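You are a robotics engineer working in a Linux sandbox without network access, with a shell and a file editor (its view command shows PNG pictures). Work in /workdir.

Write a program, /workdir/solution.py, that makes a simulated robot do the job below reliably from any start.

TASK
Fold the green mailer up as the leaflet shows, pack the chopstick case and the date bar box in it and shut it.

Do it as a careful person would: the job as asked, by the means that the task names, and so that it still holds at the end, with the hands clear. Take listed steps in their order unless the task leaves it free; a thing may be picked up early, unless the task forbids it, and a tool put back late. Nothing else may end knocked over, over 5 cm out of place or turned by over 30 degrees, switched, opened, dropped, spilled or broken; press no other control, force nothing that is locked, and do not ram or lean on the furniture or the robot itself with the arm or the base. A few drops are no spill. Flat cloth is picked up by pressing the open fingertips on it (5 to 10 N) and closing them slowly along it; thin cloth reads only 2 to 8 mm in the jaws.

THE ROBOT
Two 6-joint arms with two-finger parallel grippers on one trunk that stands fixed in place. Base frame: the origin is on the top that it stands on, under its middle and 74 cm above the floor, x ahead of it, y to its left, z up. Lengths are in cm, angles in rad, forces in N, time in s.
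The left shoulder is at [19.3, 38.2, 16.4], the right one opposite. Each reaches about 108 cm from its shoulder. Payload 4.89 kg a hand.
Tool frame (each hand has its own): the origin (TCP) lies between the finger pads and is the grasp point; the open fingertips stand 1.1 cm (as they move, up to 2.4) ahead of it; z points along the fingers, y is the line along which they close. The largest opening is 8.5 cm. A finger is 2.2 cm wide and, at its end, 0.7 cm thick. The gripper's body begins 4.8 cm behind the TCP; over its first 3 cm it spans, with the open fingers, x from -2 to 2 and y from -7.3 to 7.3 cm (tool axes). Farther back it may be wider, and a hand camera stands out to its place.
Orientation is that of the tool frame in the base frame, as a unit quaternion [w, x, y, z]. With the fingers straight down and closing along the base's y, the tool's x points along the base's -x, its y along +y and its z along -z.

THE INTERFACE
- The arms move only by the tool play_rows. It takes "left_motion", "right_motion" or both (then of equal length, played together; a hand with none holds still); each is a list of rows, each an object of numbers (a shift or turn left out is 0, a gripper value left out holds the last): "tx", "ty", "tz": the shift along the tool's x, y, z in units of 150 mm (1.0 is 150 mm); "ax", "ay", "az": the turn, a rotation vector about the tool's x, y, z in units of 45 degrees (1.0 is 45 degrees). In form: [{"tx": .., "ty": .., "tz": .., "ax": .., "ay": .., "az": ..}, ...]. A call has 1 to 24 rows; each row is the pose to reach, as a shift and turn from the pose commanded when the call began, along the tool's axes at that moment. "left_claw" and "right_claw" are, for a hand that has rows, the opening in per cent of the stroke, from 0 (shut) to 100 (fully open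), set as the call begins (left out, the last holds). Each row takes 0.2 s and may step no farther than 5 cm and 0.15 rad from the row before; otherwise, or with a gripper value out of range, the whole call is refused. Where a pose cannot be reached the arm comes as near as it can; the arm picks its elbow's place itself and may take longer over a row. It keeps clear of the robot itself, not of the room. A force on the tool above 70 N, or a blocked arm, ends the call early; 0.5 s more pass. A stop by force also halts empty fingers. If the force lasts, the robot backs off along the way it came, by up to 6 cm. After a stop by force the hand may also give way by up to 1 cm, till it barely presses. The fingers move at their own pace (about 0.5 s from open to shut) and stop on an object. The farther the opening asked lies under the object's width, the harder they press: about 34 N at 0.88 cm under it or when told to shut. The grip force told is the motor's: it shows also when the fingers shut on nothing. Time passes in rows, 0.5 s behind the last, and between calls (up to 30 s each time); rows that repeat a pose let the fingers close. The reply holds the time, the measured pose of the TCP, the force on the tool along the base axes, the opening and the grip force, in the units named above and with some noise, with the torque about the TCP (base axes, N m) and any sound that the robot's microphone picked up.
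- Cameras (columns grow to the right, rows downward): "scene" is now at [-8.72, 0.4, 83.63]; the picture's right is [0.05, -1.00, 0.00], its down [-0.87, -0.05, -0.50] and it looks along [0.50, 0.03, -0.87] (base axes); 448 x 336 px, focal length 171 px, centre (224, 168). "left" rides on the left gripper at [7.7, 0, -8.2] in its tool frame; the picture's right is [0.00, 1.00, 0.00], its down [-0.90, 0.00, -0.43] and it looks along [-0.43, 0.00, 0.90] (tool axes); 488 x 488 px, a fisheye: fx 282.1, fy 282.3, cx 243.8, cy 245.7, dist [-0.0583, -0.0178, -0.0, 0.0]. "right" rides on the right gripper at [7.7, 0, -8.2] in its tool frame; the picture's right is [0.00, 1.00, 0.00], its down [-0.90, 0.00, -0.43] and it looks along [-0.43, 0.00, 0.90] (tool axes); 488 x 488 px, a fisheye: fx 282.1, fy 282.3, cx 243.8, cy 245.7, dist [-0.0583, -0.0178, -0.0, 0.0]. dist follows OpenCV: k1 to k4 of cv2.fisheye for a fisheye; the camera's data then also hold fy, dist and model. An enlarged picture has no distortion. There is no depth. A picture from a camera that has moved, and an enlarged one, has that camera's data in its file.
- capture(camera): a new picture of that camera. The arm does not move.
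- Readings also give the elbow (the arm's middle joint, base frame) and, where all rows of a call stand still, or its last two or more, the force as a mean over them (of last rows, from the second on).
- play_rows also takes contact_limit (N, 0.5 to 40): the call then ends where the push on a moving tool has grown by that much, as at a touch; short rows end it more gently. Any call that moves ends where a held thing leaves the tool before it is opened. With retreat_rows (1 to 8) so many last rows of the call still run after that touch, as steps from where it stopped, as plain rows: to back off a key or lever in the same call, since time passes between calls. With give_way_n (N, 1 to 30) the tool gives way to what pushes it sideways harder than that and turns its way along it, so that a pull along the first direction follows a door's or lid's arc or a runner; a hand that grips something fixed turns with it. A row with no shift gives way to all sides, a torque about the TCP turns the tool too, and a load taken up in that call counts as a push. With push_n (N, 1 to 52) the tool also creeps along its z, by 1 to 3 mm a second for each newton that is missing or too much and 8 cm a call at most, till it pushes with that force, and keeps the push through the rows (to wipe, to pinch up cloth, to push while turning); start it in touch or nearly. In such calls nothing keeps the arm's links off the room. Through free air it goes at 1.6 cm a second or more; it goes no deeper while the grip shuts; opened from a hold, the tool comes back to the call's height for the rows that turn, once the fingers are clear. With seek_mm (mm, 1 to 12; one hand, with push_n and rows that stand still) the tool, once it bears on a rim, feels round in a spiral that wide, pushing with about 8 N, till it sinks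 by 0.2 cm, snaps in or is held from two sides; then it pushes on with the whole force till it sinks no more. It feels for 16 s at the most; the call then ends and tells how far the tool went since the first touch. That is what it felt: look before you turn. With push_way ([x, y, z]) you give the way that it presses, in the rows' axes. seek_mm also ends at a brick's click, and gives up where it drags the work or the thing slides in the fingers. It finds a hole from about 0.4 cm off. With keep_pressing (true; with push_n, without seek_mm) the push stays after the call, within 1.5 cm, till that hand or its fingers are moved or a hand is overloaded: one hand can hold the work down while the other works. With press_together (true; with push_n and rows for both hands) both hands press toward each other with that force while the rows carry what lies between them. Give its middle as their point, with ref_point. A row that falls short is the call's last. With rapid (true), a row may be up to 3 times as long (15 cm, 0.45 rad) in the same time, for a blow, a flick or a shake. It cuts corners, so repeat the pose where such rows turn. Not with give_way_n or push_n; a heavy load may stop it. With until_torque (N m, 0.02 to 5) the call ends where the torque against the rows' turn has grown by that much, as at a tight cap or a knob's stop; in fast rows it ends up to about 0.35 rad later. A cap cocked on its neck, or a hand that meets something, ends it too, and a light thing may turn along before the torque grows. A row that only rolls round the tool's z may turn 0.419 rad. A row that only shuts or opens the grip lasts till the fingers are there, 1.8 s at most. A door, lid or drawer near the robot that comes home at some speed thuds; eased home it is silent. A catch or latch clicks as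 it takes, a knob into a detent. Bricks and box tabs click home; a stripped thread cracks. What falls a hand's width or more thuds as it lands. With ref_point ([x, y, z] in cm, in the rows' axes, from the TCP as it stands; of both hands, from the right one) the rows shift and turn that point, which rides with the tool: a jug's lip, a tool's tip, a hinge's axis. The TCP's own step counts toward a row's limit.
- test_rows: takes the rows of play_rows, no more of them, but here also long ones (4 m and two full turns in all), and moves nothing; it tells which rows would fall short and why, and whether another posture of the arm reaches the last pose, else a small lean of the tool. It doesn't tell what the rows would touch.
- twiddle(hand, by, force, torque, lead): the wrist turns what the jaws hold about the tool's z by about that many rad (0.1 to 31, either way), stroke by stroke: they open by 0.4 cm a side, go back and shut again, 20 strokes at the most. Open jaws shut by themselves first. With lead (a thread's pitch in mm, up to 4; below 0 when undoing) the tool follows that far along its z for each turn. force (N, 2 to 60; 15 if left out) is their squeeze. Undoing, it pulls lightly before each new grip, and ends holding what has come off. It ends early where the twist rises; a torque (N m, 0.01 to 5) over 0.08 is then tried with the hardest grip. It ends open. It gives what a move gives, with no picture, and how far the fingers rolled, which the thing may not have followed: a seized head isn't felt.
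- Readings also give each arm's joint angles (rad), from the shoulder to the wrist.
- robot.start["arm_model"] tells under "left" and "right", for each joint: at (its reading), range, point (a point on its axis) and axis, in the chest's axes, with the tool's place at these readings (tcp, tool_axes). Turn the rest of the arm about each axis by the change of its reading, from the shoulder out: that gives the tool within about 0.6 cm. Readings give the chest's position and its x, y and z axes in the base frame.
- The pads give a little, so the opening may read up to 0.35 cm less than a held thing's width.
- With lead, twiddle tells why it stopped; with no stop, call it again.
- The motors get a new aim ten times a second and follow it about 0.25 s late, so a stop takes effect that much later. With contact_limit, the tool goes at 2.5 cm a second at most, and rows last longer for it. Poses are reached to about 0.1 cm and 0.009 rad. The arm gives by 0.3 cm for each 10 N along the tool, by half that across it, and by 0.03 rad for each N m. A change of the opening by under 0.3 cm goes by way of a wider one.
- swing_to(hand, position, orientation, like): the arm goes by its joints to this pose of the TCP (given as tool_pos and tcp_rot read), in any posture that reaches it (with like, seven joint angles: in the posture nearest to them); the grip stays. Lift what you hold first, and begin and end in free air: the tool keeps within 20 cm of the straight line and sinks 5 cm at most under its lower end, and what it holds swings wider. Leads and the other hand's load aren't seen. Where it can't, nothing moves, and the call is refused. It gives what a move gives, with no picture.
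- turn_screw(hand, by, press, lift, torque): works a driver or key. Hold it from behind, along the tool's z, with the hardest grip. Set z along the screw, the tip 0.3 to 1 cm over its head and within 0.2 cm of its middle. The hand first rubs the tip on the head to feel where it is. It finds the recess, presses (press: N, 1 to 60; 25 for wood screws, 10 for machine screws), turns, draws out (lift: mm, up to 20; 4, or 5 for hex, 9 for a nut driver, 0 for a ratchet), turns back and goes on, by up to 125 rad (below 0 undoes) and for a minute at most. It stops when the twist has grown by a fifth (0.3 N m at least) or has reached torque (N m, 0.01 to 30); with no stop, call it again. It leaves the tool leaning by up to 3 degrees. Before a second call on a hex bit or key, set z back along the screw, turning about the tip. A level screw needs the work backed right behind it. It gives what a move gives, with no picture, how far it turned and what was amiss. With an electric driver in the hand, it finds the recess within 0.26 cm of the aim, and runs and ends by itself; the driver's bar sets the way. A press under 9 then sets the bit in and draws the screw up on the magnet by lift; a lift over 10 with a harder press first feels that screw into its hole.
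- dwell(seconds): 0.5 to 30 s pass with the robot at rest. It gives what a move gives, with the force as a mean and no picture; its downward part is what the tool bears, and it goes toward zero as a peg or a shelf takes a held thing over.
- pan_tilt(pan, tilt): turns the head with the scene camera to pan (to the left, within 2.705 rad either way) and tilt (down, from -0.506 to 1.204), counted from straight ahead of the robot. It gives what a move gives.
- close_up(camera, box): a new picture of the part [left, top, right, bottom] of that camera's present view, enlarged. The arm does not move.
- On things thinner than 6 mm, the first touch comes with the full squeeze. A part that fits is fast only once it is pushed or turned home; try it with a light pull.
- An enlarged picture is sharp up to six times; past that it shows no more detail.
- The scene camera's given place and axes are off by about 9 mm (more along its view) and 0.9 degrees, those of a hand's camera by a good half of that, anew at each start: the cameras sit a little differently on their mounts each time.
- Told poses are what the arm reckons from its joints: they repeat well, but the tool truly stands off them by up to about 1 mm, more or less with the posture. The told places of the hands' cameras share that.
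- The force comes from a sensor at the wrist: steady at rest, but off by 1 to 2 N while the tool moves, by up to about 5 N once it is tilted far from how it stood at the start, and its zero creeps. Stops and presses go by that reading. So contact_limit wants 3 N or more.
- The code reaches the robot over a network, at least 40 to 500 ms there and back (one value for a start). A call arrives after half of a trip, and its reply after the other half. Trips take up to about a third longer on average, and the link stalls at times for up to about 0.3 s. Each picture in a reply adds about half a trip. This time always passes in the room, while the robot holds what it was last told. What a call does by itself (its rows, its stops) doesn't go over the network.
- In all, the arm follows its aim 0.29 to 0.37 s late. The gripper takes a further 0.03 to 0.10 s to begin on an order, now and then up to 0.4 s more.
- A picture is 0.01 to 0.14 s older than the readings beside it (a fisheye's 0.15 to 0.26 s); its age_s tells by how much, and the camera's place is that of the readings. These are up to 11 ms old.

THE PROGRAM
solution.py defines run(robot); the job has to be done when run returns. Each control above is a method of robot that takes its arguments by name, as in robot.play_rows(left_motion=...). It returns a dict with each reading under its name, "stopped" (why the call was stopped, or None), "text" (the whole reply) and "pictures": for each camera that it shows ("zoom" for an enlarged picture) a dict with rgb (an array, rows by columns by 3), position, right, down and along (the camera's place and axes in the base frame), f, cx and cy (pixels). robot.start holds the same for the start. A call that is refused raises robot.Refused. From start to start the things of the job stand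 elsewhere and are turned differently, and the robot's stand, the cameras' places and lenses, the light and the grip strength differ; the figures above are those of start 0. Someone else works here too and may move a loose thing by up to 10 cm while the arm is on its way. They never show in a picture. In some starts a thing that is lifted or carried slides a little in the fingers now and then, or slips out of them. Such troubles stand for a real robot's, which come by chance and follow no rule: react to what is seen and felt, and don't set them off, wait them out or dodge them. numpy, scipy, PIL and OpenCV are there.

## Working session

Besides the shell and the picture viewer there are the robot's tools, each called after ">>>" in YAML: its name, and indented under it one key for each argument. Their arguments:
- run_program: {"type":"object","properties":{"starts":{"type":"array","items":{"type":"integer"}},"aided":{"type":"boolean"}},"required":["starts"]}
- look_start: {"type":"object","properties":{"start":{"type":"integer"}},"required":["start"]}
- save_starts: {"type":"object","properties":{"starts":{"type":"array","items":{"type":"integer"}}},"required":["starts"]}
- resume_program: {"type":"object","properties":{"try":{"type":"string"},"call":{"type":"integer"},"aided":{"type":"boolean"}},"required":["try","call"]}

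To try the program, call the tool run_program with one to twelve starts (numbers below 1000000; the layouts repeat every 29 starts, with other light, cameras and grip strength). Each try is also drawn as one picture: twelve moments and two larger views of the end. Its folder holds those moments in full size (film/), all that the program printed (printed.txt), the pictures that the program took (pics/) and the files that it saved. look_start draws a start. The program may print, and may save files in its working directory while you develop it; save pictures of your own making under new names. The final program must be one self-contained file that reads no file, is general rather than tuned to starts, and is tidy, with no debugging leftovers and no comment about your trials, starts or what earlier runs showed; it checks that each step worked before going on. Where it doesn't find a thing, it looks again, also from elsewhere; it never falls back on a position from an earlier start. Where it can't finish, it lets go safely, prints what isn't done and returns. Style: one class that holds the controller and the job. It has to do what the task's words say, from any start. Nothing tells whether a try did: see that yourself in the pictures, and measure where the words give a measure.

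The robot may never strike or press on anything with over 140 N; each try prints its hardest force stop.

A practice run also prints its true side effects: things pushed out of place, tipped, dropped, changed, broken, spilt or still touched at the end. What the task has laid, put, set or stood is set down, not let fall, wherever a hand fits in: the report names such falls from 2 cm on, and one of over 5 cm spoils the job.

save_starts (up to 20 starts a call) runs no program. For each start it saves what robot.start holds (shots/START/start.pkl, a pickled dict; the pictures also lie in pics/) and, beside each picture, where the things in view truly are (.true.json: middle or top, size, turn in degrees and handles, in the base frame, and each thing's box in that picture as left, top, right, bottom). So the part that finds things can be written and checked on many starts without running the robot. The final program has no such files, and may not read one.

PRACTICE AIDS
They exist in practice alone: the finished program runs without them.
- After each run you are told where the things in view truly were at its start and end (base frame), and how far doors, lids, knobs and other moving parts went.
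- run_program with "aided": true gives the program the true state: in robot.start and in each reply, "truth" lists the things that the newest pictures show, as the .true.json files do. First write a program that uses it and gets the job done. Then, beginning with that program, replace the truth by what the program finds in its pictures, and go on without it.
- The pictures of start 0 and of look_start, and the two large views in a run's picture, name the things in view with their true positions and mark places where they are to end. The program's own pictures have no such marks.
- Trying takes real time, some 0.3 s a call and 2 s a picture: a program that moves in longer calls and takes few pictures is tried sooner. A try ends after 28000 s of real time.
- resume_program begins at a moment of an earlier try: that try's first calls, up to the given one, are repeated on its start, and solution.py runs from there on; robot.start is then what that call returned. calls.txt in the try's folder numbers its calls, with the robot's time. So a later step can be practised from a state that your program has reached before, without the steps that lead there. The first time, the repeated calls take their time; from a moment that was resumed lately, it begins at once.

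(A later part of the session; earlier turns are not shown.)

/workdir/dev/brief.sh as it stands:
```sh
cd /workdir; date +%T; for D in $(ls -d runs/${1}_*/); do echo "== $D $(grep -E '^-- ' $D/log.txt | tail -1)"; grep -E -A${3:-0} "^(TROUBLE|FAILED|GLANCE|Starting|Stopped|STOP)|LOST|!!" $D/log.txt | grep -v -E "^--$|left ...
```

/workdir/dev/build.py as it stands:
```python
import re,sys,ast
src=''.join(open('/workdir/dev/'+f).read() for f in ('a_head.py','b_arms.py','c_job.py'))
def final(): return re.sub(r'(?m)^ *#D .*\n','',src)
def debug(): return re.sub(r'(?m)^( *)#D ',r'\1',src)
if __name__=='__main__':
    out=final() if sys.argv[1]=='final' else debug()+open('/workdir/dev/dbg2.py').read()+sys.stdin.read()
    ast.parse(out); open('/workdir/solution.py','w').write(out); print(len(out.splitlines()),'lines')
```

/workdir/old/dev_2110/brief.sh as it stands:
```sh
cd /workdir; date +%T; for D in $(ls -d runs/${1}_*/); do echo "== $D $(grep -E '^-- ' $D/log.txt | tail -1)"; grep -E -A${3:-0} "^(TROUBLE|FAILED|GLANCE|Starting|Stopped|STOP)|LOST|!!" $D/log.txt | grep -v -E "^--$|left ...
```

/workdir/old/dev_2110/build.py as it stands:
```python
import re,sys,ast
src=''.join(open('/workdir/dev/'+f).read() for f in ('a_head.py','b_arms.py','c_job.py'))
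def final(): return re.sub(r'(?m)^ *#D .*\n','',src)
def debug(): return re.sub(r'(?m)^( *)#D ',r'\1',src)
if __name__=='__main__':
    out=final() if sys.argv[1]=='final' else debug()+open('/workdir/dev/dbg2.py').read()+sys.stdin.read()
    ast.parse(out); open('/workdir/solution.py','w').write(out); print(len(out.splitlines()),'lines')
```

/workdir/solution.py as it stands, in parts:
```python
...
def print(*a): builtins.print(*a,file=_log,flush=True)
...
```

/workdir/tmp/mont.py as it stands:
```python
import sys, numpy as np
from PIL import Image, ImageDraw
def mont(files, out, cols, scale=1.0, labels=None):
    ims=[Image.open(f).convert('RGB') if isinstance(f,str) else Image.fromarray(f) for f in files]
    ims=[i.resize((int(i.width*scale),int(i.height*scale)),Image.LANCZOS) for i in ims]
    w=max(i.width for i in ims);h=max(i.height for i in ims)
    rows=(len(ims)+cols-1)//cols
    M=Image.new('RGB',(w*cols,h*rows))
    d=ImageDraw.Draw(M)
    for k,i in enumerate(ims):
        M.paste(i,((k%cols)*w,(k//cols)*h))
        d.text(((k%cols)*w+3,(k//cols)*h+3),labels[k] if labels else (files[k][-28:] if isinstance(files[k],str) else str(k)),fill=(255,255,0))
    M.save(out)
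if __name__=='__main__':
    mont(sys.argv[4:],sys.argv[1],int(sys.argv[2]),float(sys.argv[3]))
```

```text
truly, at the end (base frame, cm): green mailer right wall top middle [32.1, 10.3, 6.8], turned to 91.3 degrees (shut 90.0, open 0.0); green mailer left wall top middle [30.6, -9.7, 6.8], turned to 91.3 degrees (shut 90.0, open 0.0); green mailer right outer wall middle [32.2, 10.6, 3.5], turned to 89.6 degrees (shut 90.0, open 0.0); green mailer right lid wing middle [32.0, 9.6, 4.1], turned to 88.1 degrees (shut 90.0, open 0.0); green mailer right inner wall middle [32.1, 10.0, 3.5], turned to 89.1 degrees (shut 90.0, open 0.0); green mailer left outer wall middle [30.6, -10.0, 3.5], turned to 89.6 degrees (shut 90.0, open 0.0); green mailer left lid wing middle [30.6, -8.9, 4.1], turned to 88.1 degrees (shut 90.0, open 0.0); green mailer left inner wall middle [30.6, -9.3, 3.5], turned to 89.1 degrees (shut 90.0, open 0.0); green mailer lid middle [31.3, 0.3, 6.6], turned to 91.4 degrees (shut 90.0, open 0.0); green mailer front wall middle [37.9, -0.2, 3.5], turned to 86.7 degrees (shut 90.0, open 0.0); green mailer tuck flap middle [37.5, -0.1, 3.4], turned to 88.1 degrees (shut 90.0, open 0.0); green mailer back wall middle [25.0, 0.8, 3.5], turned to 90.7 degrees (shut 90.0, open 0.0)
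truly, parts that move: green mailer left front ear turns from 90 (shut) to 0 (open) degrees: -0 at the start, -12 to 159.4 on the way, 89.5 at the end; green mailer front wall turns from 90 (shut) to 0 (open) degrees: 0 at the start, 0 to 140.7 on the way, 86.7 at the end; green mailer left wall top turns from 90 (shut) to 0 (open) degrees: 0 at the start, -0.1 to 96.7 on the way, 91.3 at the end; green mailer left inner wall turns from 90 (shut) to 0 (open) degrees: 0 at the start, 0 to 154.2 on the way, 89.1 at the end; green mailer left outer wall turns from 90 (shut) to 0 (open) degrees: 0 at the start, -0.1 to 90.5 on the way, 89.6 at the end; green mailer right inner wall turns from 90 (shut) to 0 (open) degrees: 0 at the start, 0 to 154.2 on the way, 89.1 at the end; green mailer right wall top turns from 90 (shut) to 0 (open) degrees: 0 at the start, -0.1 to 96.6 on the way, 91.3 at the end; green mailer right front ear turns from 90 (shut) to 0 (open) degrees: -0 at the start, -12 to 159.7 on the way, 89.5 at the end

start 117: the program ran to its end; ended at 756 s after 421 calls; force stops 0; side effects: none; picture: runs/052_start117/film.png
truly, at the start (base frame, cm): green mailer middle [22.7, -14.8, 0.2], turned 110.0 degrees; chopstick case middle [30.6, -46.6, 1.0], turned 152.0 degrees; green mailer inside top [22.3, -14.9, 0.3], turned 110.0 degrees; date bar box middle [5.6, 18.8, 1.0], turned 151.0 degrees; green mailer front wall middle [31.8, -11.5, 0.2], turned to 0.0 degrees (shut 90.0, open 0.0); green mailer left front ear middle [36.1, -23.6, 0.2], turned to -0.0 degrees (shut 90.0, open 0.0); green mailer right front ear middle [27.4, 0.6, 0.2], turned to -0.0 degrees (shut 90.0, open 0.0); green mailer left outer wall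 middle [27.4, -27.7, 0.2], turned to 0.0 degrees (shut 90.0, open 0.0); green mailer right outer wall middle [18.0, -1.9, 0.2], turned to 0.0 degrees (shut 90.0, open 0.0); green mailer left wall top middle [28.6, -31.1, 0.2], turned to 0.0 degrees (shut 90.0, open 0.0); green mailer right wall top middle [16.8, 1.6, 0.2], turned to 0.0 degrees (shut 90.0, open 0.0); green mailer left inner wall middle [29.8, -34.5, 0.2], turned to 0.0 degrees (shut 90.0, open 0.0); green mailer right inner wall middle [15.5, 5.0, 0.2], turned to 0.0 degrees (shut 90.0, open 0.0); green mailer back wall middle [13.5, -18.1, 0.2], turned to -0.0 degrees (shut 90.0, open 0.0)
truly, at the end (base frame, cm): green mailer right wall top middle [31.8, 10.1, 6.9], turned to 90.1 degrees (shut 90.0, open 0.0); green mailer left wall top middle [30.6, -9.9, 6.9], turned to 90.3 degrees (shut 90.0, open 0.0); green mailer right outer wall middle [31.8, 10.4, 3.5], turned to 89.6 degrees (shut 90.0, open 0.0); green mailer right lid wing middle [31.4, 9.4, 4.1], turned to 88.1 degrees (shut 90.0, open 0.0); green mailer right inner wall middle [31.8, 9.7, 3.6], turned to 90.3 degrees (shut 90.0, open 0.0); green mailer left outer wall middle [30.6, -10.3, 3.5], turned to 89.6 degrees (shut 90.0, open 0.0); green mailer left lid wing middle [30.3, -9.2, 4.1], turned to 88.1 degrees (shut 90.0, open 0.0); green mailer left inner wall middle [30.6, -9.6, 3.5], turned to 90.1 degrees (shut 90.0, open 0.0); green mailer lid middle [30.8, 0.1, 6.6], turned to 93.8 degrees (shut 90.0, open 0.0); green mailer front wall middle [37.6, -0.3, 3.5], turned to 90.0 degrees (shut 90.0, open 0.0); green mailer tuck flap middle [37.2, -0.3, 3.4], turned to 85.6 degrees (shut 90.0, open 0.0); green mailer back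 wall middle [24.7, 0.5, 3.5], turned to 88.3 degrees (shut 90.0, open 0.0)
truly, parts that move: green mailer front wall turns from 90 (shut) to 0 (open) degrees: 0 at the start, 0 to 140.1 on the way, 90 at the end; green mailer left front ear turns from 90 (shut) to 0 (open) degrees: -0 at the start, -10.8 to 159.8 on the way, 89.5 at the end; green mailer right front ear turns from 90 (shut) to 0 (open) degrees: -0 at the start, -10.8 to 159.3 on the way, 89.5 at the end; green mailer left outer wall turns from 90 (shut) to 0 (open) degrees: 0 at the start, 0 to 90.5 on the way, 89.6 at the end; green mailer right outer wall turns from 90 (shut) to 0 (open) degrees: 0 at the start, 0 to 90.5 on the way, 89.6 at the end; green mailer left wall top turns from 90 (shut) to 0 (open) degrees: 0 at the start, 0 to 95.4 on the way, 90.3 at the end; green mailer right wall top turns from 90 (shut) to 0 (open) degrees: 0 at the start, -0.1 to 95.4 on the way, 90.1 at the end; green mailer left inner wall turns from 90 (shut) to 0 (open) degrees: 0 at the start, 0 to 154.2 on the way, 90.1 at the end

start 118: the program ran to its end; ended at 824 s after 432 calls; force stops 0; side effects: none; picture: runs/052_start118/film.png
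truly, at the start (base frame, cm): green mailer middle [24.6, -4.5, 0.2], turned 110.0 degrees; chopstick case middle [22.0, -38.6, 1.0], turned -6.0 degrees; green mailer inside top [24.2, -4.7, 0.3], turned 110.0 degrees; date bar box middle [8.9, 26.8, 1.0], turned 23.0 degrees; green mailer front wall middle [33.7, -1.3, 0.2], turned to 0.0 degrees (shut 90.0, open 0.0); green mailer right front ear middle [29.3, 10.8, 0.2], turned to -0.0 degrees (shut 90.0, open 0.0); green mailer left front ear middle [37.9, -13.4, 0.2], turned to -0.0 degrees (shut 90.0, open 0.0); green mailer right outer wall middle [20.0, 8.4, 0.2], turned to 0.0 degrees (shut 90.0, open 0.0); green mailer right wall top middle [18.8, 11.9, 0.2], turned to 0.0 degrees (shut 90.0, open 0.0)
truly, at the end (base frame, cm): green mailer right wall top middle [32.7, 10.1, 6.8], turned to 91.4 degrees (shut 90.0, open 0.0); green mailer left wall top middle [31.5, -9.9, 6.8], turned to 91.5 degrees (shut 90.0, open 0.0); green mailer right outer wall middle [32.7, 10.5, 3.5], turned to 89.6 degrees (shut 90.0, open 0.0); green mailer right lid wing middle [32.5, 9.4, 4.1], turned to 88.1 degrees (shut 90.0, open 0.0); green mailer right inner wall middle [32.7, 9.8, 3.5], turned to 89.0 degrees (shut 90.0, open 0.0); green mailer left outer wall middle [31.5, -10.2, 3.5], turned to 89.6 degrees (shut 90.0, open 0.0); green mailer left lid wing middle [31.4, -9.1, 4.1], turned to 88.1 degrees (shut 90.0, open 0.0); green mailer left inner wall middle [31.5, -9.5, 3.5], turned to 88.9 degrees (shut 90.0, open 0.0); green mailer lid middle [32.0, 0.2, 6.6], turned to 92.1 degrees (shut 90.0, open 0.0); green mailer front wall middle [38.6, -0.2, 3.5], turned to 89.1 degrees (shut 90.0, open 0.0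); green mailer back wall middle [25.7, 0.5, 3.5], turned to 90.0 degrees (shut 90.0, open 0.0)
truly, parts that move: green mailer front wall turns from 90 (shut) to 0 (open) degrees: 0 at the start, 0 to 140 on the way, 89.1 at the end; green mailer right front ear turns from 90 (shut) to 0 (open) degrees: -0 at the start, -10.6 to 157.9 on the way, 89.6 at the end; green mailer left front ear turns from 90 (shut) to 0 (open) degrees: -0 at the start, -10.6 to 159.1 on the way, 89.6 at the end; green mailer right outer wall turns from 90 (shut) to 0 (open) degrees: 0 at the start, -0.1 to 90.5 on the way, 89.6 at the end; green mailer right wall top turns from 90 (shut) to 0 (open) degrees: 0 at the start, 0 to 96.8 on the way, 91.4 at the end; green mailer left inner wall turns from 90 (shut) to 0 (open) degrees: 0 at the start, 0 to 154.2 on the way, 88.9 at the end; green mailer left wall top turns from 90 (shut) to 0 (open) degrees: 0 at the start, 0 to 96.9 on the way, 91.5 at the end; green mailer left outer wall turns from 90 (shut) to 0 (open) degrees: 0 at the start, -0.1 to 90.4 on the way, 89.6 at the end

start 119: the program ran to its end; ended at 817 s after 415 calls; force stops 0; side effects: none; picture: runs/052_start119/film.png
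truly, at the start (base frame, cm): green mailer middle [18.8, -2.7, 0.2], turned 117.0 degrees; chopstick case middle [22.5, -37.9, 1.0], turned 79.0 degrees; green mailer inside top [18.4, -2.9, 0.3], turned 117.0 degrees; date bar box middle [15.7, 28.4, 1.0], turned -5.0 degrees; green mailer left inner wall middle [28.1, -21.5, 0.2], turned to 0.0 degrees (shut 90.0, open 0.0); green mailer left front ear middle [33.1, -9.9, 0.2], turned to -0.0 degrees (shut 90.0, open 0.0); green mailer left wall top middle [26.5, -18.3, 0.2], turned to 0.0 degrees (shut 90.0, open 0.0); green mailer left outer wall middle [24.9, -15.0, 0.2], turned to 0.0 degrees (shut 90.0, open 0.0); green mailer front wall middle [27.5, 1.6, 0.2], turned to 0.0 degrees (shut 90.0, open 0.0)
truly, at the end (base frame, cm): green mailer right wall top middle [31.1, 10.0, 6.9], turned to 90.5 degrees (shut 90.0, open 0.0); green mailer left wall top middle [30.2, -10.1, 6.9], turned to 90.7 degrees (shut 90.0, open 0.0); green mailer left front ear middle [33.9, -10.2, 3.5], turned to 89.6 degrees (shut 90.0, open 0.0); green mailer right outer wall middle [31.1, 10.3, 3.5], turned to 89.6 degrees (shut 90.0, open 0.0); green mailer right lid wing middle [31.0, 9.2, 4.1], turned to 88.1 degrees (shut 90.0, open 0.0); green mailer right inner wall middle [31.1, 9.6, 3.5], turned to 89.9 degrees (shut 90.0, open 0.0); green mailer left outer wall middle [30.2, -10.4, 3.5], turned to 89.6 degrees (shut 90.0, open 0.0); green mailer left lid wing middle [30.2, -9.3, 4.1], turned to 88.1 degrees (shut 90.0, open 0.0); green mailer left inner wall middle [30.3, -9.7, 3.5], turned to 89.6 degrees (shut 90.0, open 0.0); green mailer lid middle [30.6, 0.0, 6.6], turned to 91.2 degrees (shut 90.0, open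 0.0); green mailer front wall middle [37.2, -0.3, 3.5], turned to 87.7 degrees (shut 90.0, open 0.0); green mailer tuck flap middle [36.8, -0.3, 3.4], turned to 88.4 degrees (shut 90.0, open 0.0); green mailer back wall middle [24.3, 0.2, 3.5], turned to 91.0 degrees (shut 90.0, open 0.0)
truly, parts that move: green mailer left inner wall turns from 90 (shut) to 0 (open) degrees: 0 at the start, 0 to 154.2 on the way, 89.6 at the end; green mailer left front ear turns from 90 (shut) to 0 (open) degrees: -0 at the start, -10.3 to 159.5 on the way, 89.6 at the end; green mailer left wall top turns from 90 (shut) to 0 (open) degrees: 0 at the start, -0.1 to 95.1 on the way, 90.7 at the end; green mailer left outer wall turns from 90 (shut) to 0 (open) degrees: 0 at the start, -0.1 to 90.5 on the way, 89.6 at the end; green mailer front wall turns from 90 (shut) to 0 (open) degrees: 0 at the start, 0 to 139.9 on the way, 87.7 at the end; green mailer right front ear turns from 90 (shut) to 0 (open) degrees: -0 at the start, -10.3 to 160.2 on the way, 90 at the end; green mailer left back ear turns from 90 (shut) to 0 (open) degrees: 0 at the start, 0 to 149.5 on the way, 89.6 at the end; green mailer right wall top turns from 90 (shut) to 0 (open) degrees: 0 at the start, 0 to 95.1 on the way, 90.5 at the end

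start 120: the program ran to its end; ended at 738 s after 404 calls; force stops 0; side effects: none; picture: runs/052_start120/film.png
truly, at the start (base frame, cm): green mailer middle [25.6, 5.9, 0.2], turned 100.0 degrees; chopstick case middle [24.5, -31.5, 1.0], turned 32.0 degrees; green mailer inside top [25.2, 5.8, 0.3], turned 100.0 degrees; date bar box middle [26.3, 36.0, 1.0], turned 27.0 degrees; green mailer left front ear middle [37.2, -5.2, 0.2], turned to -0.0 degrees (shut 90.0, open 0.0); green mailer left inner wall middle [29.1, -14.9, 0.2], turned to 0.0 degrees (shut 90.0, open 0.0); green mailer left wall top middle [28.5, -11.3, 0.2], turned to 0.0 degrees (shut 90.0, open 0.0); green mailer left outer wall middle [27.9, -7.7, 0.2], turned to 0.0 degrees (shut 90.0, open 0.0); green mailer front wall middle [35.2, 7.5, 0.2], turned to 0.0 degrees (shut 90.0, open 0.0)
truly, at the end (base frame, cm): green mailer right wall top middle [32.9, 10.2, 6.9], turned to 90.3 degrees (shut 90.0, open 0.0); green mailer left wall top middle [31.6, -9.8, 6.9], turned to 90.1 degrees (shut 90.0, open 0.0); green mailer right outer wall middle [32.9, 10.6, 3.5], turned to 89.6 degrees (shut 90.0, open 0.0); green mailer right lid wing middle [32.4, 9.5, 4.1], turned to 88.1 degrees (shut 90.0, open 0.0); green mailer right inner wall middle [32.9, 9.9, 3.5], turned to 90.1 degrees (shut 90.0, open 0.0); green mailer left outer wall middle [31.6, -10.1, 3.5], turned to 89.6 degrees (shut 90.0, open 0.0); green mailer left lid wing middle [31.2, -9.0, 4.1], turned to 88.1 degrees (shut 90.0, open 0.0); green mailer left inner wall middle [31.6, -9.4, 3.6], turned to 90.3 degrees (shut 90.0, open 0.0); green mailer lid middle [31.8, 0.3, 6.6],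 turned to 94.6 degrees (shut 90.0, open 0.0); green mailer front wall middle [38.6, -0.2, 3.5], turned to 89.6 degrees (shut 90.0, open 0.0); green mailer back wall middle [25.7, 0.7, 3.5], turned to 87.5 degrees (shut 90.0, open 0.0)
truly, parts that move: green mailer left front ear turns from 90 (shut) to 0 (open) degrees: -0 at the start, -12.7 to 159.8 on the way, 89.5 at the end; green mailer left inner wall turns from 90 (shut) to 0 (open) degrees: 0 at the start, 0 to 154.2 on the way, 90.3 at the end; green mailer left wall top turns from 90 (shut) to 0 (open) degrees: 0 at the start, -0.1 to 94.8 on the way, 90.1 at the end; green mailer left outer wall turns from 90 (shut) to 0 (open) degrees: 0 at the start, -0.1 to 90.4 on the way, 89.6 at the end; green mailer front wall turns from 90 (shut) to 0 (open) degrees: 0 at the start, 0 to 141.1 on the way, 89.6 at the end; green mailer right front ear turns from 90 (shut) to 0 (open) degrees: -0 at the start, -12.7 to 158.7 on the way, 89.5 at the end; green mailer right inner wall turns from 90 (shut) to 0 (open) degrees: 0 at the start, 0 to 154.2 on the way, 90.1 at the end; green mailer right wall top turns from 90 (shut) to 0 (open) degrees: 0 at the start, 0 to 94.9 on the way, 90.3 at the end

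start 121: the program ran to its end; ended at 792 s after 440 calls; force stops 0; side effects: none; picture: runs/052_start121/film.png
truly, at the start (base frame, cm): green mailer middle [26.3, -10.4, 0.2], turned 99.0 degrees; chopstick case middle [20.2, -43.5, 1.0], turned -30.0 degrees; green mailer inside top [26.0, -10.5, 0.3], turned 99.0 degrees; date bar box middle [16.0, 25.9, 1.0], turned 117.0 degrees; green mailer right front ear middle [33.9, 3.8, 0.2], turned to -0.0 degrees (shut 90.0, open 0.0); green mailer front wall middle [36.0, -8.9, 0.2], turned to 0.0 degrees (shut 90.0, open 0.0); green mailer left inner wall middle [29.6, -31.2, 0.2], turned to 0.0 degrees (shut 90.0, open 0.0); mug middle [-22.5, -62.0, 4.8], turned 78.0 degrees
truly, at the end (base frame, cm): green mailer right wall top middle [32.6, 10.1, 6.8], turned to 91.3 degrees (shut 90.0, open 0.0); green mailer left wall top middle [31.7, -10.0, 6.8], turned to 91.3 degrees (shut 90.0, open 0.0); green mailer right outer wall middle [32.6, 10.4, 3.5], turned to 89.6 degrees (shut 90.0, open 0.0); green mailer right lid wing middle [32.4, 9.3, 4.1], turned to 88.1 degrees (shut 90.0, open 0.0); green mailer right inner wall middle [32.5, 9.7, 3.5], turned to 89.1 degrees (shut 90.0, open 0.0); green mailer left outer wall middle [31.6, -10.3, 3.5], turned to 89.6 degrees (shut 90.0, open 0.0); green mailer left lid wing middle [31.5, -9.2, 4.1], turned to 88.1 degrees (shut 90.0, open 0.0); green mailer left inner wall middle [31.7, -9.6, 3.5], turned to 89.1 degrees (shut 90.0, open 0.0); green mailer lid middle [31.9, 0.1, 6.6], turned to 92.2 degrees (shut 90.0, open 0.0); green mailer front wall middle [38.6, -0.2, 3.5], turned to 88.8 degrees (shut 90.0, open 0.0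); green mailer tuck flap middle [38.2, -0.2, 3.4], turned to 87.3 degrees (shut 90.0, open 0.0); green mailer back wall middle [25.7, 0.3, 3.5], turned to 89.9 degrees (shut 90.0, open 0.0)
truly, parts that move: green mailer right front ear turns from 90 (shut) to 0 (open) degrees: -0 at the start, -11.8 to 158.9 on the way, 90.1 at the end; green mailer front wall turns from 90 (shut) to 0 (open) degrees: 0 at the start, 0 to 140.6 on the way, 88.8 at the end; green mailer left inner wall turns from 90 (shut) to 0 (open) degrees: 0 at the start, 0 to 154.2 on the way, 89.1 at the end; green mailer left front ear turns from 90 (shut) to 0 (open) degrees: -0 at the start, -11.8 to 158.6 on the way, 89.5 at the end; green mailer left wall top turns from 90 (shut) to 0 (open) degrees: 0 at the start, 0 to 97 on the way, 91.3 at the end; green mailer left outer wall turns from 90 (shut) to 0 (open) degrees: 0 at the start, -0.1 to 90.5 on the way, 89.6 at the end; green mailer left back ear turns from 90 (shut) to 0 (open) degrees: 0 at the start, 0 to 149.6 on the way, 89.6 at the end; green mailer right inner wall turns from 90 (shut) to 0 (open) degrees: 0 at the start, 0 to 154.2 on the way, 89.1 at the end
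```

```bash
cd /workdir && grep -E "^(touched|laid|slid from|Starting|!! LEAFLET)" runs/052_*/log.txt | head -80; bash dev/brief.sh 052 | head -80
```

```text
runs/052_start1007/log.txt:laid l [-0.  -0.5  1.2] F [-0.  0. -1.] w 4.6
runs/052_start1007/log.txt:slid from -3.5 l [0.1 0.1 1.7] F [ 0. -0. -1.] w 0.0
runs/052_start1007/log.txt:touched r [ 0.  -1.4  2.3] F [ 2. -1.  1.] w 3.4
runs/052_start1007/log.txt:touched r [ 0.  -2.   1.6] F [ 2. -0. -0.] w 3.4
runs/052_start1007/log.txt:laid r [ 0.  -2.   1.7] F [ 3. -0. -2.] w 3.4
runs/052_start1009/log.txt:touched r [-0.  -0.5  1.3] F [ 1. -1. -1.] w 4.6
runs/052_start1009/log.txt:laid r [-0.  -0.5  1.4] F [ 0. -1. -2.] w 4.6
runs/052_start1009/log.txt:slid from -3.5 r [0.  0.  1.6] F [ 1. -0. -1.] w 0.0
runs/052_start1009/log.txt:laid l [ 0.1 -1.4  1.3] F [-0. -1. -1.] w 3.41
runs/052_start1010/log.txt:laid l [-0.  -0.5  1.2] F [-1. -1.  4.] w 4.59
runs/052_start1010/log.txt:touched l [ 0.6 -4.7  1.7] F [ 1. -2.  1.] w 0.0
runs/052_start1010/log.txt:slid from -3.5 l [ 0.6 -4.7  1.9] F [ 0. -2. -0.] w 0.0
runs/052_start1010/log.txt:touched r [ 0.  -1.4  3.1] F [-0. -0.  2.] w 3.4
runs/052_start1010/log.txt:touched r [-0.  -1.9  3.1] F [-0. -0.  1.] w 3.43
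runs/052_start1010/log.txt:laid r [ 0.  -2.   3.3] F [-0.  0.  0.] w 3.43
runs/052_start1011/log.txt:Starting a step again: the date bar box has slipped out of the jaws
runs/052_start1011/log.txt:Starting a step again: the date bar box has slipped out of the jaws
runs/052_start1011/log.txt:laid r [ 0.1 -0.5  1.2] F [-1. -0.  0.] w 4.6
runs/052_start1011/log.txt:slid from -3.7 r [ 0.  -0.   1.6] F [-2.  0.  0.] w 0.0
runs/052_start1011/log.txt:laid l [ 0.  -1.4  1.3] F [-1.  0.  2.] w 3.41
runs/052_start116/log.txt:laid l [-0.  -0.5  1.1] F [-1.  2. -1.] w 4.6
runs/052_start116/log.txt:slid from -3.5 l [0.2 0.1 1.7] F [-1.  2. -1.] w 0.0
runs/052_start116/log.txt:laid r [-0.  -1.4  1.2] F [-2. -0. -1.] w 3.4
runs/052_start117/log.txt:touched l [-0.  -0.5  1.8] F [ 0.  1. -0.] w 4.6
runs/052_start117/log.txt:touched l [-0.  -1.1  1.6] F [1. 1. 1.] w 4.6
runs/052_start117/log.txt:laid l [-0.  -1.1  1.8] F [ 1.  1. -1.] w 4.6
runs/052_start117/log.txt:touched r [ 0.1 -1.4  3.2] F [0. 1. 0.] w 3.4
runs/052_start117/log.txt:touched r [ 0.  -2.   3.2] F [0. 1. 2.] w 3.4
runs/052_start117/log.txt:laid r [-0.1 -2.   3.3] F [ 0.  1. -0.] w 3.4
runs/052_start118/log.txt:laid l [ 0.  -0.5  1.1] F [ 2. -1.  3.] w 4.6
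runs/052_start118/log.txt:slid from -3.4 l [0.4 0.  1.7] F [ 2. -0.  0.] w 0.0
runs/052_start118/log.txt:laid r [ 0.  -1.4  1.2] F [ 1. -2. -0.] w 3.4
runs/052_start119/log.txt:laid l [-0.  -0.5  1.1] F [0. 0. 0.] w 4.59
runs/052_start119/log.txt:slid from -3.4 l [0.3 0.  1.7] F [ 0.  1. -0.] w 0.0
runs/052_start119/log.txt:laid r [ 0.  -1.4  1.2] F [-1.  0. -0.] w 3.39
runs/052_start120/log.txt:laid l [-0.  -0.5  1.1] F [ 1. -0.  0.] w 4.58
runs/052_start120/log.txt:slid from -3.5 l [0.1 0.  1.6] F [ 1. -0. -0.] w 0.0
runs/052_start120/log.txt:laid r [ 0.  -1.3  1.3] F [ 0. -1.  0.] w 3.39
runs/052_start121/log.txt:touched l [35.4  2.3  0.8] F [-1. -1.  2.] w 4.59
runs/052_start121/log.txt:laid l [-0.  -0.3  1.1] F [ 0. -1.  1.] w 4.59
runs/052_start121/log.txt:slid from -3.2 l [0.1 0.  1.6] F [ 0. -1.  0.] w 0.0
runs/052_start121/log.txt:touched r [-0.  -1.3  2.3] F [-0. -1. -1.] w 3.41
runs/052_start121/log.txt:laid r [-0.  -2.1  1.3] F [-0. -2. -1.] w 3.41
runs/052_start141/log.txt:laid r [ 0.  -0.5  1.1] F [-0.  0.  0.] w 4.6
runs/052_start141/log.txt:slid from -3.5 r [ 0.  -0.   1.6] F [0. 1. 1.] w 0.0
runs/052_start141/log.txt:laid l [-0.  -1.4  1.4] F [-1.  0. -1.] w 3.4
runs/052_start160/log.txt:laid r [-0.  -0.4  1.1] F [-0. -0. -1.] w 4.59
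runs/052_start160/log.txt:slid from -3.4 r [0.2 0.1 1.6] F [-1. -0. -1.] w 0.0
runs/052_start160/log.txt:touched l [ 0.  -1.5  1.6] F [-1. -0. -0.] w 3.39
runs/052_start160/log.txt:laid l [ 0.  -1.4  1.8] F [-1.  0. -1.] w 3.39
02:32:15
== runs/052_start1007/ -- 13 done t=717.2
== runs/052_start1009/ -- 13 done t=845.9
== runs/052_start1010/ -- 13 done t=773.8
GLANCE t=683 ag 1.00 moved 0.6 err [-0.08 0.66]0.2 [(133,0)] 
== runs/052_start1011/ -- 13 done t=928.6
Starting a step again:the date bar box has slipped out of the jaws
TROUBLE t=40 [clear_bench:778,ready:771,move_aside:757,go:391,play:378,check_loads:353]
Starting a step again:the date bar box has slipped out of the jaws
TROUBLE t=75 [clear_bench:778,ready:771,move_aside:751,take:738,go:391,play:378,check_loads:353]
== runs/052_start116/ -- 13 done t=766.4
== runs/052_start117/ -- 13 done t=755.5
== runs/052_start118/ -- 13 done t=823.1
== runs/052_start119/ -- 13 done t=816.0
LOOK26 t=764 30.8 -0.3 89.3 err [-0.16 0.06]0.3 ag 0.76 LOST [(102,0),(63,14),(81,26)] front:93/ back:86/85 lid:40/47 flap:38/55 w+:88/88 t+:85/94 i+:95/86 w-:89/88 t-:85
GLANCE t=771 ag 0.98 moved 1.2 err [-0.05 1.22]0.5 [(59,1)] lid:40/47 flap:38/55 t+:85/94 i+:95/86 t-:85/94 i-:95/86
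== runs/052_start120/ -- 13 done t=737.0
== runs/052_start121/ -- 13 done t=791.1
GLANCE t=698 ag 1.00 moved 0.5 err [-0.21 0.6]0.5 [(89,0)] t+:85/77
== runs/052_start141/ -- 13 done t=845.6
== runs/052_start160/ -- 13 done t=966.8
LOOK28 t=822 31.0 0.1 90.5 err [-0.09 0.07]0.5 ag 0.75 LOST [(179,0),(42,0),(80,27)] front:90/84 back:87/88 lid:1/0 flap:58/56 c [-0.2 -1.9 1.3] 0 d [-0. 3.9 1.3] 0
```

```bash
cd /workdir && python3 dev/build.py final && wc solution.py && grep -n "#D\|truth\|print(\|open(" solution.py; awk 'length>140{print FILENAME": "FNR": "length}' solution.py; python3 -c "import ast;ast.parse(open('solution.py').read());print('ok')"; diff tmp/final_051.py solution.py
```

```text
1340 lines
 1340  8752 69233 solution.py
1321:                print("Starting a step again:", trouble)
1335:            print("Stopped because %s. Not done: %s." % (trouble, "; ".join(name for name, _, _ in todo)))
solution.py: 701: 141
ok
629a630
>         stages = "walls", "back", "flap up", "flap down", "wings", "lid", "last"
632,633c633,635
<             xs = np.clip(self.far_edge - np.array([9, 0.5, 4.5, 4.5, 8.5, 8.5]), [30, 38.5, 32, 32, 30.5, 30.5], [34, 42.5, 36, 36, 36, 36])
<             ys = np.zeros(6)
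---
>             xs = np.clip(self.far_edge - np.array([9, 0.5, 4.5, 4.5, 4.5, 8.5, 8.5]),
>                          [30, 38.5, 32, 32, 32, 30.5, 30.5], [34, 42.5, 36, 36, 36, 36, 36])
>             ys = np.zeros(len(stages))
636,637c638,639
<             xs, ys = (29.3, 36.8, 23.5, 31, 15.5, 28.5), np.array([0, 0, 7, 0, 0, 0]) * self.folds["flip"]
<         self.bench = {stage: (x, y, 90.0) for stage, x, y in zip(("walls", "back", "flap", "wings", "lid", "last"), xs, ys)}
---
>             xs, ys = (29.3, 36.8, 23.5, 17.5, 31, 15.5, 28.5), np.array([0, 0, 7, 7, 0, 0, 0]) * self.folds["flip"]
>         self.bench = {stage: (x, y, 90.0) for stage, x, y in zip(stages, xs, ys)}
729c731
<         """Lower what is held till it stands, at a pose or before it."""
---
>         """Lower what is held till it stands, at a pose or before it. Gives how far over that pose the hand ends."""
731a734
>         return self.aim[hand][0][2] - pose[0][2]
792c795,797
<         self.set_down(hand, at(0, v, CARD + 0.25 + 1.1 * sin(PACK_LEAN) + item.width / 2 * sin(bank)))
---
>         for v in (v, v - 0.6):  # nearer the front, if a finger has landed on the other item
>             if self.set_down(hand, at(0, v, CARD + 0.25 + 1.1 * sin(PACK_LEAN) + item.width / 2 * sin(bank))) < 0.7:
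>                 break
797c802
<         """Pack the bar box and slide it toward the back wall, which leaves room for the case."""
---
>         """Pack the bar box and slide it up to the back wall, which leaves room for the case."""
799,801c804,805
<         hand, R = self.hand(self.bar.side), leaning(PACK_LEAN * self.bar.side, 0, -V)
<         outline = self.local(points_of(self.bar))
<         start, end = outline[:, 1].min() - 0.6, HALF_V - 0.8 - self.bar.width
---
>         side, outline = self.bar.side, self.local(points_of(self.bar))
>         hand, start, end = self.hand(side), outline[:, 1].min() - 0.6, HALF_V + 0.3 - self.bar.width
804,810c808,815
<             return self.tool((outline[:, 0].mean(), v - 1.1, z), R)
<         if -3.9 < start < end - 1.5:
<             self.reach(hand, at(-4.9, 10), 10, 0)
<             self.go(hand, [at(start, 8), at(start, 3.2)])
<             if self.play({hand: [at(start, 1.2)]}, contact_limit=6):
<                 self.go(hand, [at(v, 1.2) for v in np.linspace(start, end, 6)] + [at(end - 1, 1.4)])
<             self.go(hand, [at(-2, 4), at(-4, 10)])
---
>             """The shut fingers in front of v, the wrist staying between the front wall and the lid."""
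>             return self.tool((outline[:, 0].mean(), v - 1.1, z), leaning(PACK_LEAN * side, -2.8 * (v + 1), -V))
>         if -4.2 < start < end - 1.2:
>             self.reach(hand, at(start, 10), 10, 0)
>             self.go(hand, [at(start, 6), at(start, 3.2)])
>             if self.set_down(hand, at(start, 1.1)) < 0.7:
>                 self.go(hand, [at(v, 1.4) for v in sweep(start, end, 0.8)] + [at(end, 1.4), at(end - 1, 1.6)])
>             self.go(hand, [shifted(self.aim[hand], UP * 2.5), at(-2.5, 10)])
1188c1193
<         self.slide(self.bench["flap"], lambda: {holder: self.side_pinch(1)})
---
>         self.slide(self.bench["flap up"], lambda: {holder: self.side_pinch(1)})
1193c1198,1200
<         self.go(hand, [pinch(flap) for flap in sweep(start, 100, 6)])
---
>         self.go(hand, [pinch(flap) for flap in sweep(start, 50, 6)])
>         self.slide(self.bench["flap down"], lambda: {holder: self.side_pinch(1), hand: pinch(50)})
>         self.go(hand, [pinch(flap) for flap in sweep(50, 100, 6)])
1292c1299
<         yield "pack " + self.case.name, partial(self.pack, self.case, -1.5, 5), {}
---
>         yield "pack " + self.case.name, partial(self.pack, self.case, -1.4, 5), {}
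```

```bash
cd /workdir && sed -n 715,830p solution.py; grep -nE "touched|laid|slid from" -B3 -A3 runs/052_start1010/log.txt | cut -c1-260 | head -70
```

```text
        """Take an item after a last look from close by. False if it no longer lies where it was found."""
        hand = self.lie(item)[0]
        stops = self.approach(self.grasp(item, *style))
        self.go(hand, self.over(hand, stops[:2], 14), item.width + 2.4)
        view = self.snap(hand)
        agreed = self.fit(item, [view], {"x": 1, "y": 1, "yaw": 6}, (30, 14, 6))
        pose = self.grasp(item, *style)
        taken = agreed > 0.6 and np.linalg.norm(pose[0] - stops[2][0]) < 2
        taken = taken and self.play({hand: [shifted(pose, UP * 3.2)]}) and self.play({hand: [pose]}, contact_limit=10)
        if taken:
            self.grip(hand, item.width - 0.8)
            self.note_load(hand, item.name, item.width)
        self.go(hand, [shifted(self.aim[hand], UP * 0.8)] + stops[1::-1])
        return taken

    def set_down(self, hand, pose):
        """Lower what is held till it stands, at a pose or before it. Gives how far over that pose the hand ends."""
        if not self.play({hand: [shifted(pose, UP * h) for h in (2, 1.2, 0.6, 0.1)]}, contact_limit=6):
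            self.go(hand, [shifted(self.aim[hand], UP * 0.15)])
        return self.aim[hand][0][2] - pose[0][2]

    def move_aside(self, item, style):
        """Lay an item lengthwise ahead of its arm's foot, clear of the mailer and easy to take."""
        hand = self.lie(item)[0]
        if not self.take(item, style):
            return
        spots = [np.array([x, y * np.sign(item.state["y"]), 0.0]) for x, y in ((29, 35), (29, 40), (29, 46), (23, 26))]
        spot = max(spots, key=lambda spot: min(self.room(item, spot, U), 3.5))
        item.state.update(x=spot[0], y=spot[1], yaw=0.0)
        pose = self.grasp(item, U, *style[1:])
        self.go(hand, self.over(hand, [shifted(pose, UP * 2.5)], pose[0][2] + 3.4))
        self.set_down(hand, pose)
        self.go(hand, [self.aim[hand]] * 2 + [shifted(pose, UP * 5)], item.width + 2)

    def ready(self, item, clear_bench=False):
        """Find an item, and move it first if it can't be taken as packing needs. Gives the way to take it."""
        for _ in range(7):
            self.find(item)
            x, y, _ = points_of(item).T
            in_the_way = clear_bench and np.any((abs(y) < 22) | (abs(y) < 30) & (x > 18))
            style = self.plan(item)
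            if style is None:
                self.shove(item)
            elif style[1:] != (PACK_LEAN, 0) or in_the_way:
                self.move_aside(item, style)
            else:
                return style
        raise Trouble(item.name + " could not be taken")

    def clear_bench(self):
        for item in (self.bar, self.case):
            self.ready(item, True)

    def lies_inside(self, item):
        """Look down into the mailer for an item."""
        hand, side = self.hand(item.side), item.side
        self.reach(hand, self.tool((6 * side, -2.5, 10), leaning(PACK_LEAN * side, 0, -side * U)), 12, STROKE)
        view, (x, y, _) = self.snap(hand), self.at((0, 0, 0))
        item.state["z"] = CARD
        shown = self.search(item, [view], x + sweep(-7, 7, 0.7), y + sweep(-7, 7, 0.7), range(0, 180, 6))
        self.fit(item, [view], {"x": 1, "y": 1, "yaw": 5}, (10, 5, 3))
        u, v, _ = abs(self.local(points_of(item))).max(0)
        return shown > 0.4 and u < HALF_U and v < HALF_V + 0.7

    def pack(self, item, v, bank):
        """Lay an item lengthwise on the mailer's floor, unless it has fallen in already."""
        if item.side and self.lies_inside(item):
            return
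        self.settle(self.bench["walls"])
        self.must(any(self.take(item, self.ready(item)) for _ in range(4)), item.name + " could not be taken")
        hand = self.lie(item)[0]
        side = item.side = 1 if hand == self.hand(1) else -1
        R = spin(U, -bank) @ leaning(PACK_LEAN * side, 0, -side * U)

        def at(u, v, z):
            return self.tool((u * side, v, z), R, tip(item.width))
        beside = at(20, -4, 4)
        self.reach(hand, shifted(beside, U * max(34 - beside[0][0], 0)), 4.5)
        self.glance()
        self.go(hand, [at(20, -4, 10.5), at(4, -4, 10.5), at(0, -1.8, 10), at(0, -1.6, 6), at(0, v, 4)])
        for v in (v, v - 0.6):  # nearer the front, if a finger has landed on the other item
            if self.set_down(hand, at(0, v, CARD + 0.25 + 1.1 * sin(PACK_LEAN) + item.width / 2 * sin(bank))) < 0.7:
                break
        self.go(hand, [self.aim[hand]] * 3 + [at(0, v, 3.4), at(0, -1.6, 6), at(0, -2.5, 10)], item.width + 0.5)
        self.must(self.lies_inside(item), item.name + " is not in the mailer")

    def pack_bar(self):
        """Pack the bar box and slide it up to the back wall, which leaves room for the case."""
        self.pack(self.bar, -0.5, 0)
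        side, outline = self.bar.side, self.local(points_of(self.bar))
        hand, start, end = self.hand(side), outline[:, 1].min() - 0.6, HALF_V + 0.3 - self.bar.width

        def at(v, z):
            """The shut fingers in front of v, the wrist staying between the front wall and the lid."""
            return self.tool((outline[:, 0].mean(), v - 1.1, z), leaning(PACK_LEAN * side, -2.8 * (v + 1), -V))
        if -4.2 < start < end - 1.2:
            self.reach(hand, at(start, 10), 10, 0)
            self.go(hand, [at(start, 6), at(start, 3.2)])
            if self.set_down(hand, at(start, 1.1)) < 0.7:
                self.go(hand, [at(v, 1.4) for v in sweep(start, end, 0.8)] + [at(end, 1.4), at(end - 1, 1.6)])
            self.go(hand, [shifted(self.aim[hand], UP * 2.5), at(-2.5, 10)])

    # ---- bringing the mailer to the bench

    def hold_down(self, hand, u, v, camera, width, force=26.0, lean=0.0):
        """Pin the mailer to the table with the open fingertips; the wrist may lean toward the camera's side."""
        def at(z):
            return self.tool((u, v, CARD + z + 1.1 * sin(lean)), axes(DOWN * cos(lean) - camera * sin(lean), camera), tip(width))
        self.reach(hand, at(0.6), 14, width, loose=not self.held)
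        idle = self.push(hand)[2]
        self.go(hand, self.route(hand, [at(-0.04 * force)], 0.28))
        self.must(self.push(hand)[2] - idle > 0.6 * force, "nothing is under the holding fingers")

    def pry(self, hand, crease, out, length, force, height=14.0):
        """Lift a flat panel by the friction of the shut fingers on its edge."""
        R = axes(DOWN, out)
65-ITEM15 t=549 yellow find 1.00 22.1 44.3 2 err -0.17 0.20 -0.1 [(13, 23), (36, 0), (0, 0)]
66-  plan yellow left [1.   0.03] 25 0
67-ITEM16 t=554 yellow hover 0.83 22.1 44.3 2 err -0.20 0.17 -0.3 [(25, 5)]
68:laid l [-0.  -0.5  1.2] F [-1. -1.  4.] w 4.59
69-ITEM17 t=575 yellow inside 1.00 31.7 0.3 88 err 0.06 0.22 0.0 [(39, 0)]
70:touched l [ 0.6 -4.7  1.7] F [ 1. -2.  1.] w 0.0
71:slid from -3.5 l [ 0.6 -4.7  1.9] F [ 0. -2. -0.] w 0.0
72-LOOK18 t=595 31.1 -0.2 88.3 err [-0.08  0.09]0.3 ag 0.99  [(100, 1), (101, 0), (71, 0)] front:89/85 back:88/ d [ 0.4 -0.5  1.3] 0
73--- 9 done t=595.4
74-ITEM19 t=600 red find 1.00 29.0 -34.9 0 err 0.06 -0.02 0.3 [(42, 0), (0, 0), (60, 0)]
75-  plan red right [1. 0.] 25 0
76-ITEM20 t=605 red hover 1.00 29.0 -34.9 0 err 0.12 -0.00 0.1 [(33, 0)]
77:touched r [ 0.  -1.4  3.1] F [-0. -0.  2.] w 3.4
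78:touched r [-0.  -1.9  3.1] F [-0. -0.  1.] w 3.43
79:laid r [ 0.  -2.   3.3] F [-0.  0.  0.] w 3.43
80-ITEM21 t=626 red inside 0.99 33.2 1.0 92 err 0.14 1.24 2.9 [(11, 11)]
81-LOOK22 t=635 31.1 -0.2 88.3 err [-0.09  0.11]0.3 ag 0.99  [(95, 1), (94, 0), (73, 0)] front:90/85 back:88/88 c [ 0.  -2.   3.3] 0 d [ 0.4 -0.5  1.3] 0
82--- 10 done t=635.4
```

```bash
cd /workdir && cat tmp/inside.py; python3 tmp/inside.py 052; ls runs/052_start1010 | head -20
```

```text
import sys,glob,json,numpy as np
sys.path.insert(0,'/workdir/tmp')
from mont import mont
from PIL import Image
files,labels=[],[]
for D in sorted(glob.glob(f'/workdir/runs/{sys.argv[1]}_*')):
    best=None
    for f in sorted(glob.glob(D+'/pics/*_left.json')+glob.glob(D+'/pics/*_right.json')):
        c=json.load(open(f)); p=np.array(c['position'],float); p=p*(100 if abs(p).max()<3 else 1)
        if abs(p[1])<9 and p[2]<26 and 20<p[0]<40 and int(f.split('/')[-1][:3])>200: best=f
    if best: files.append(np.array(Image.open(best[:-4]+'png').convert('RGB'))); labels.append(D[-4:]+' '+best.split('/')[-1][:-5])
mont(files,'/workdir/tmp/m.png',4,0.7,labels)
calls.txt
film
film.png
item02.pkl
item03.pkl
item04.pkl
item05.pkl
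item15.pkl
item16.pkl
item17.pkl
item19.pkl
item20.pkl
item21.pkl
log.txt
look01.pkl
look06.pkl
look07.pkl
look08.pkl
look09.pkl
look10.pkl
```

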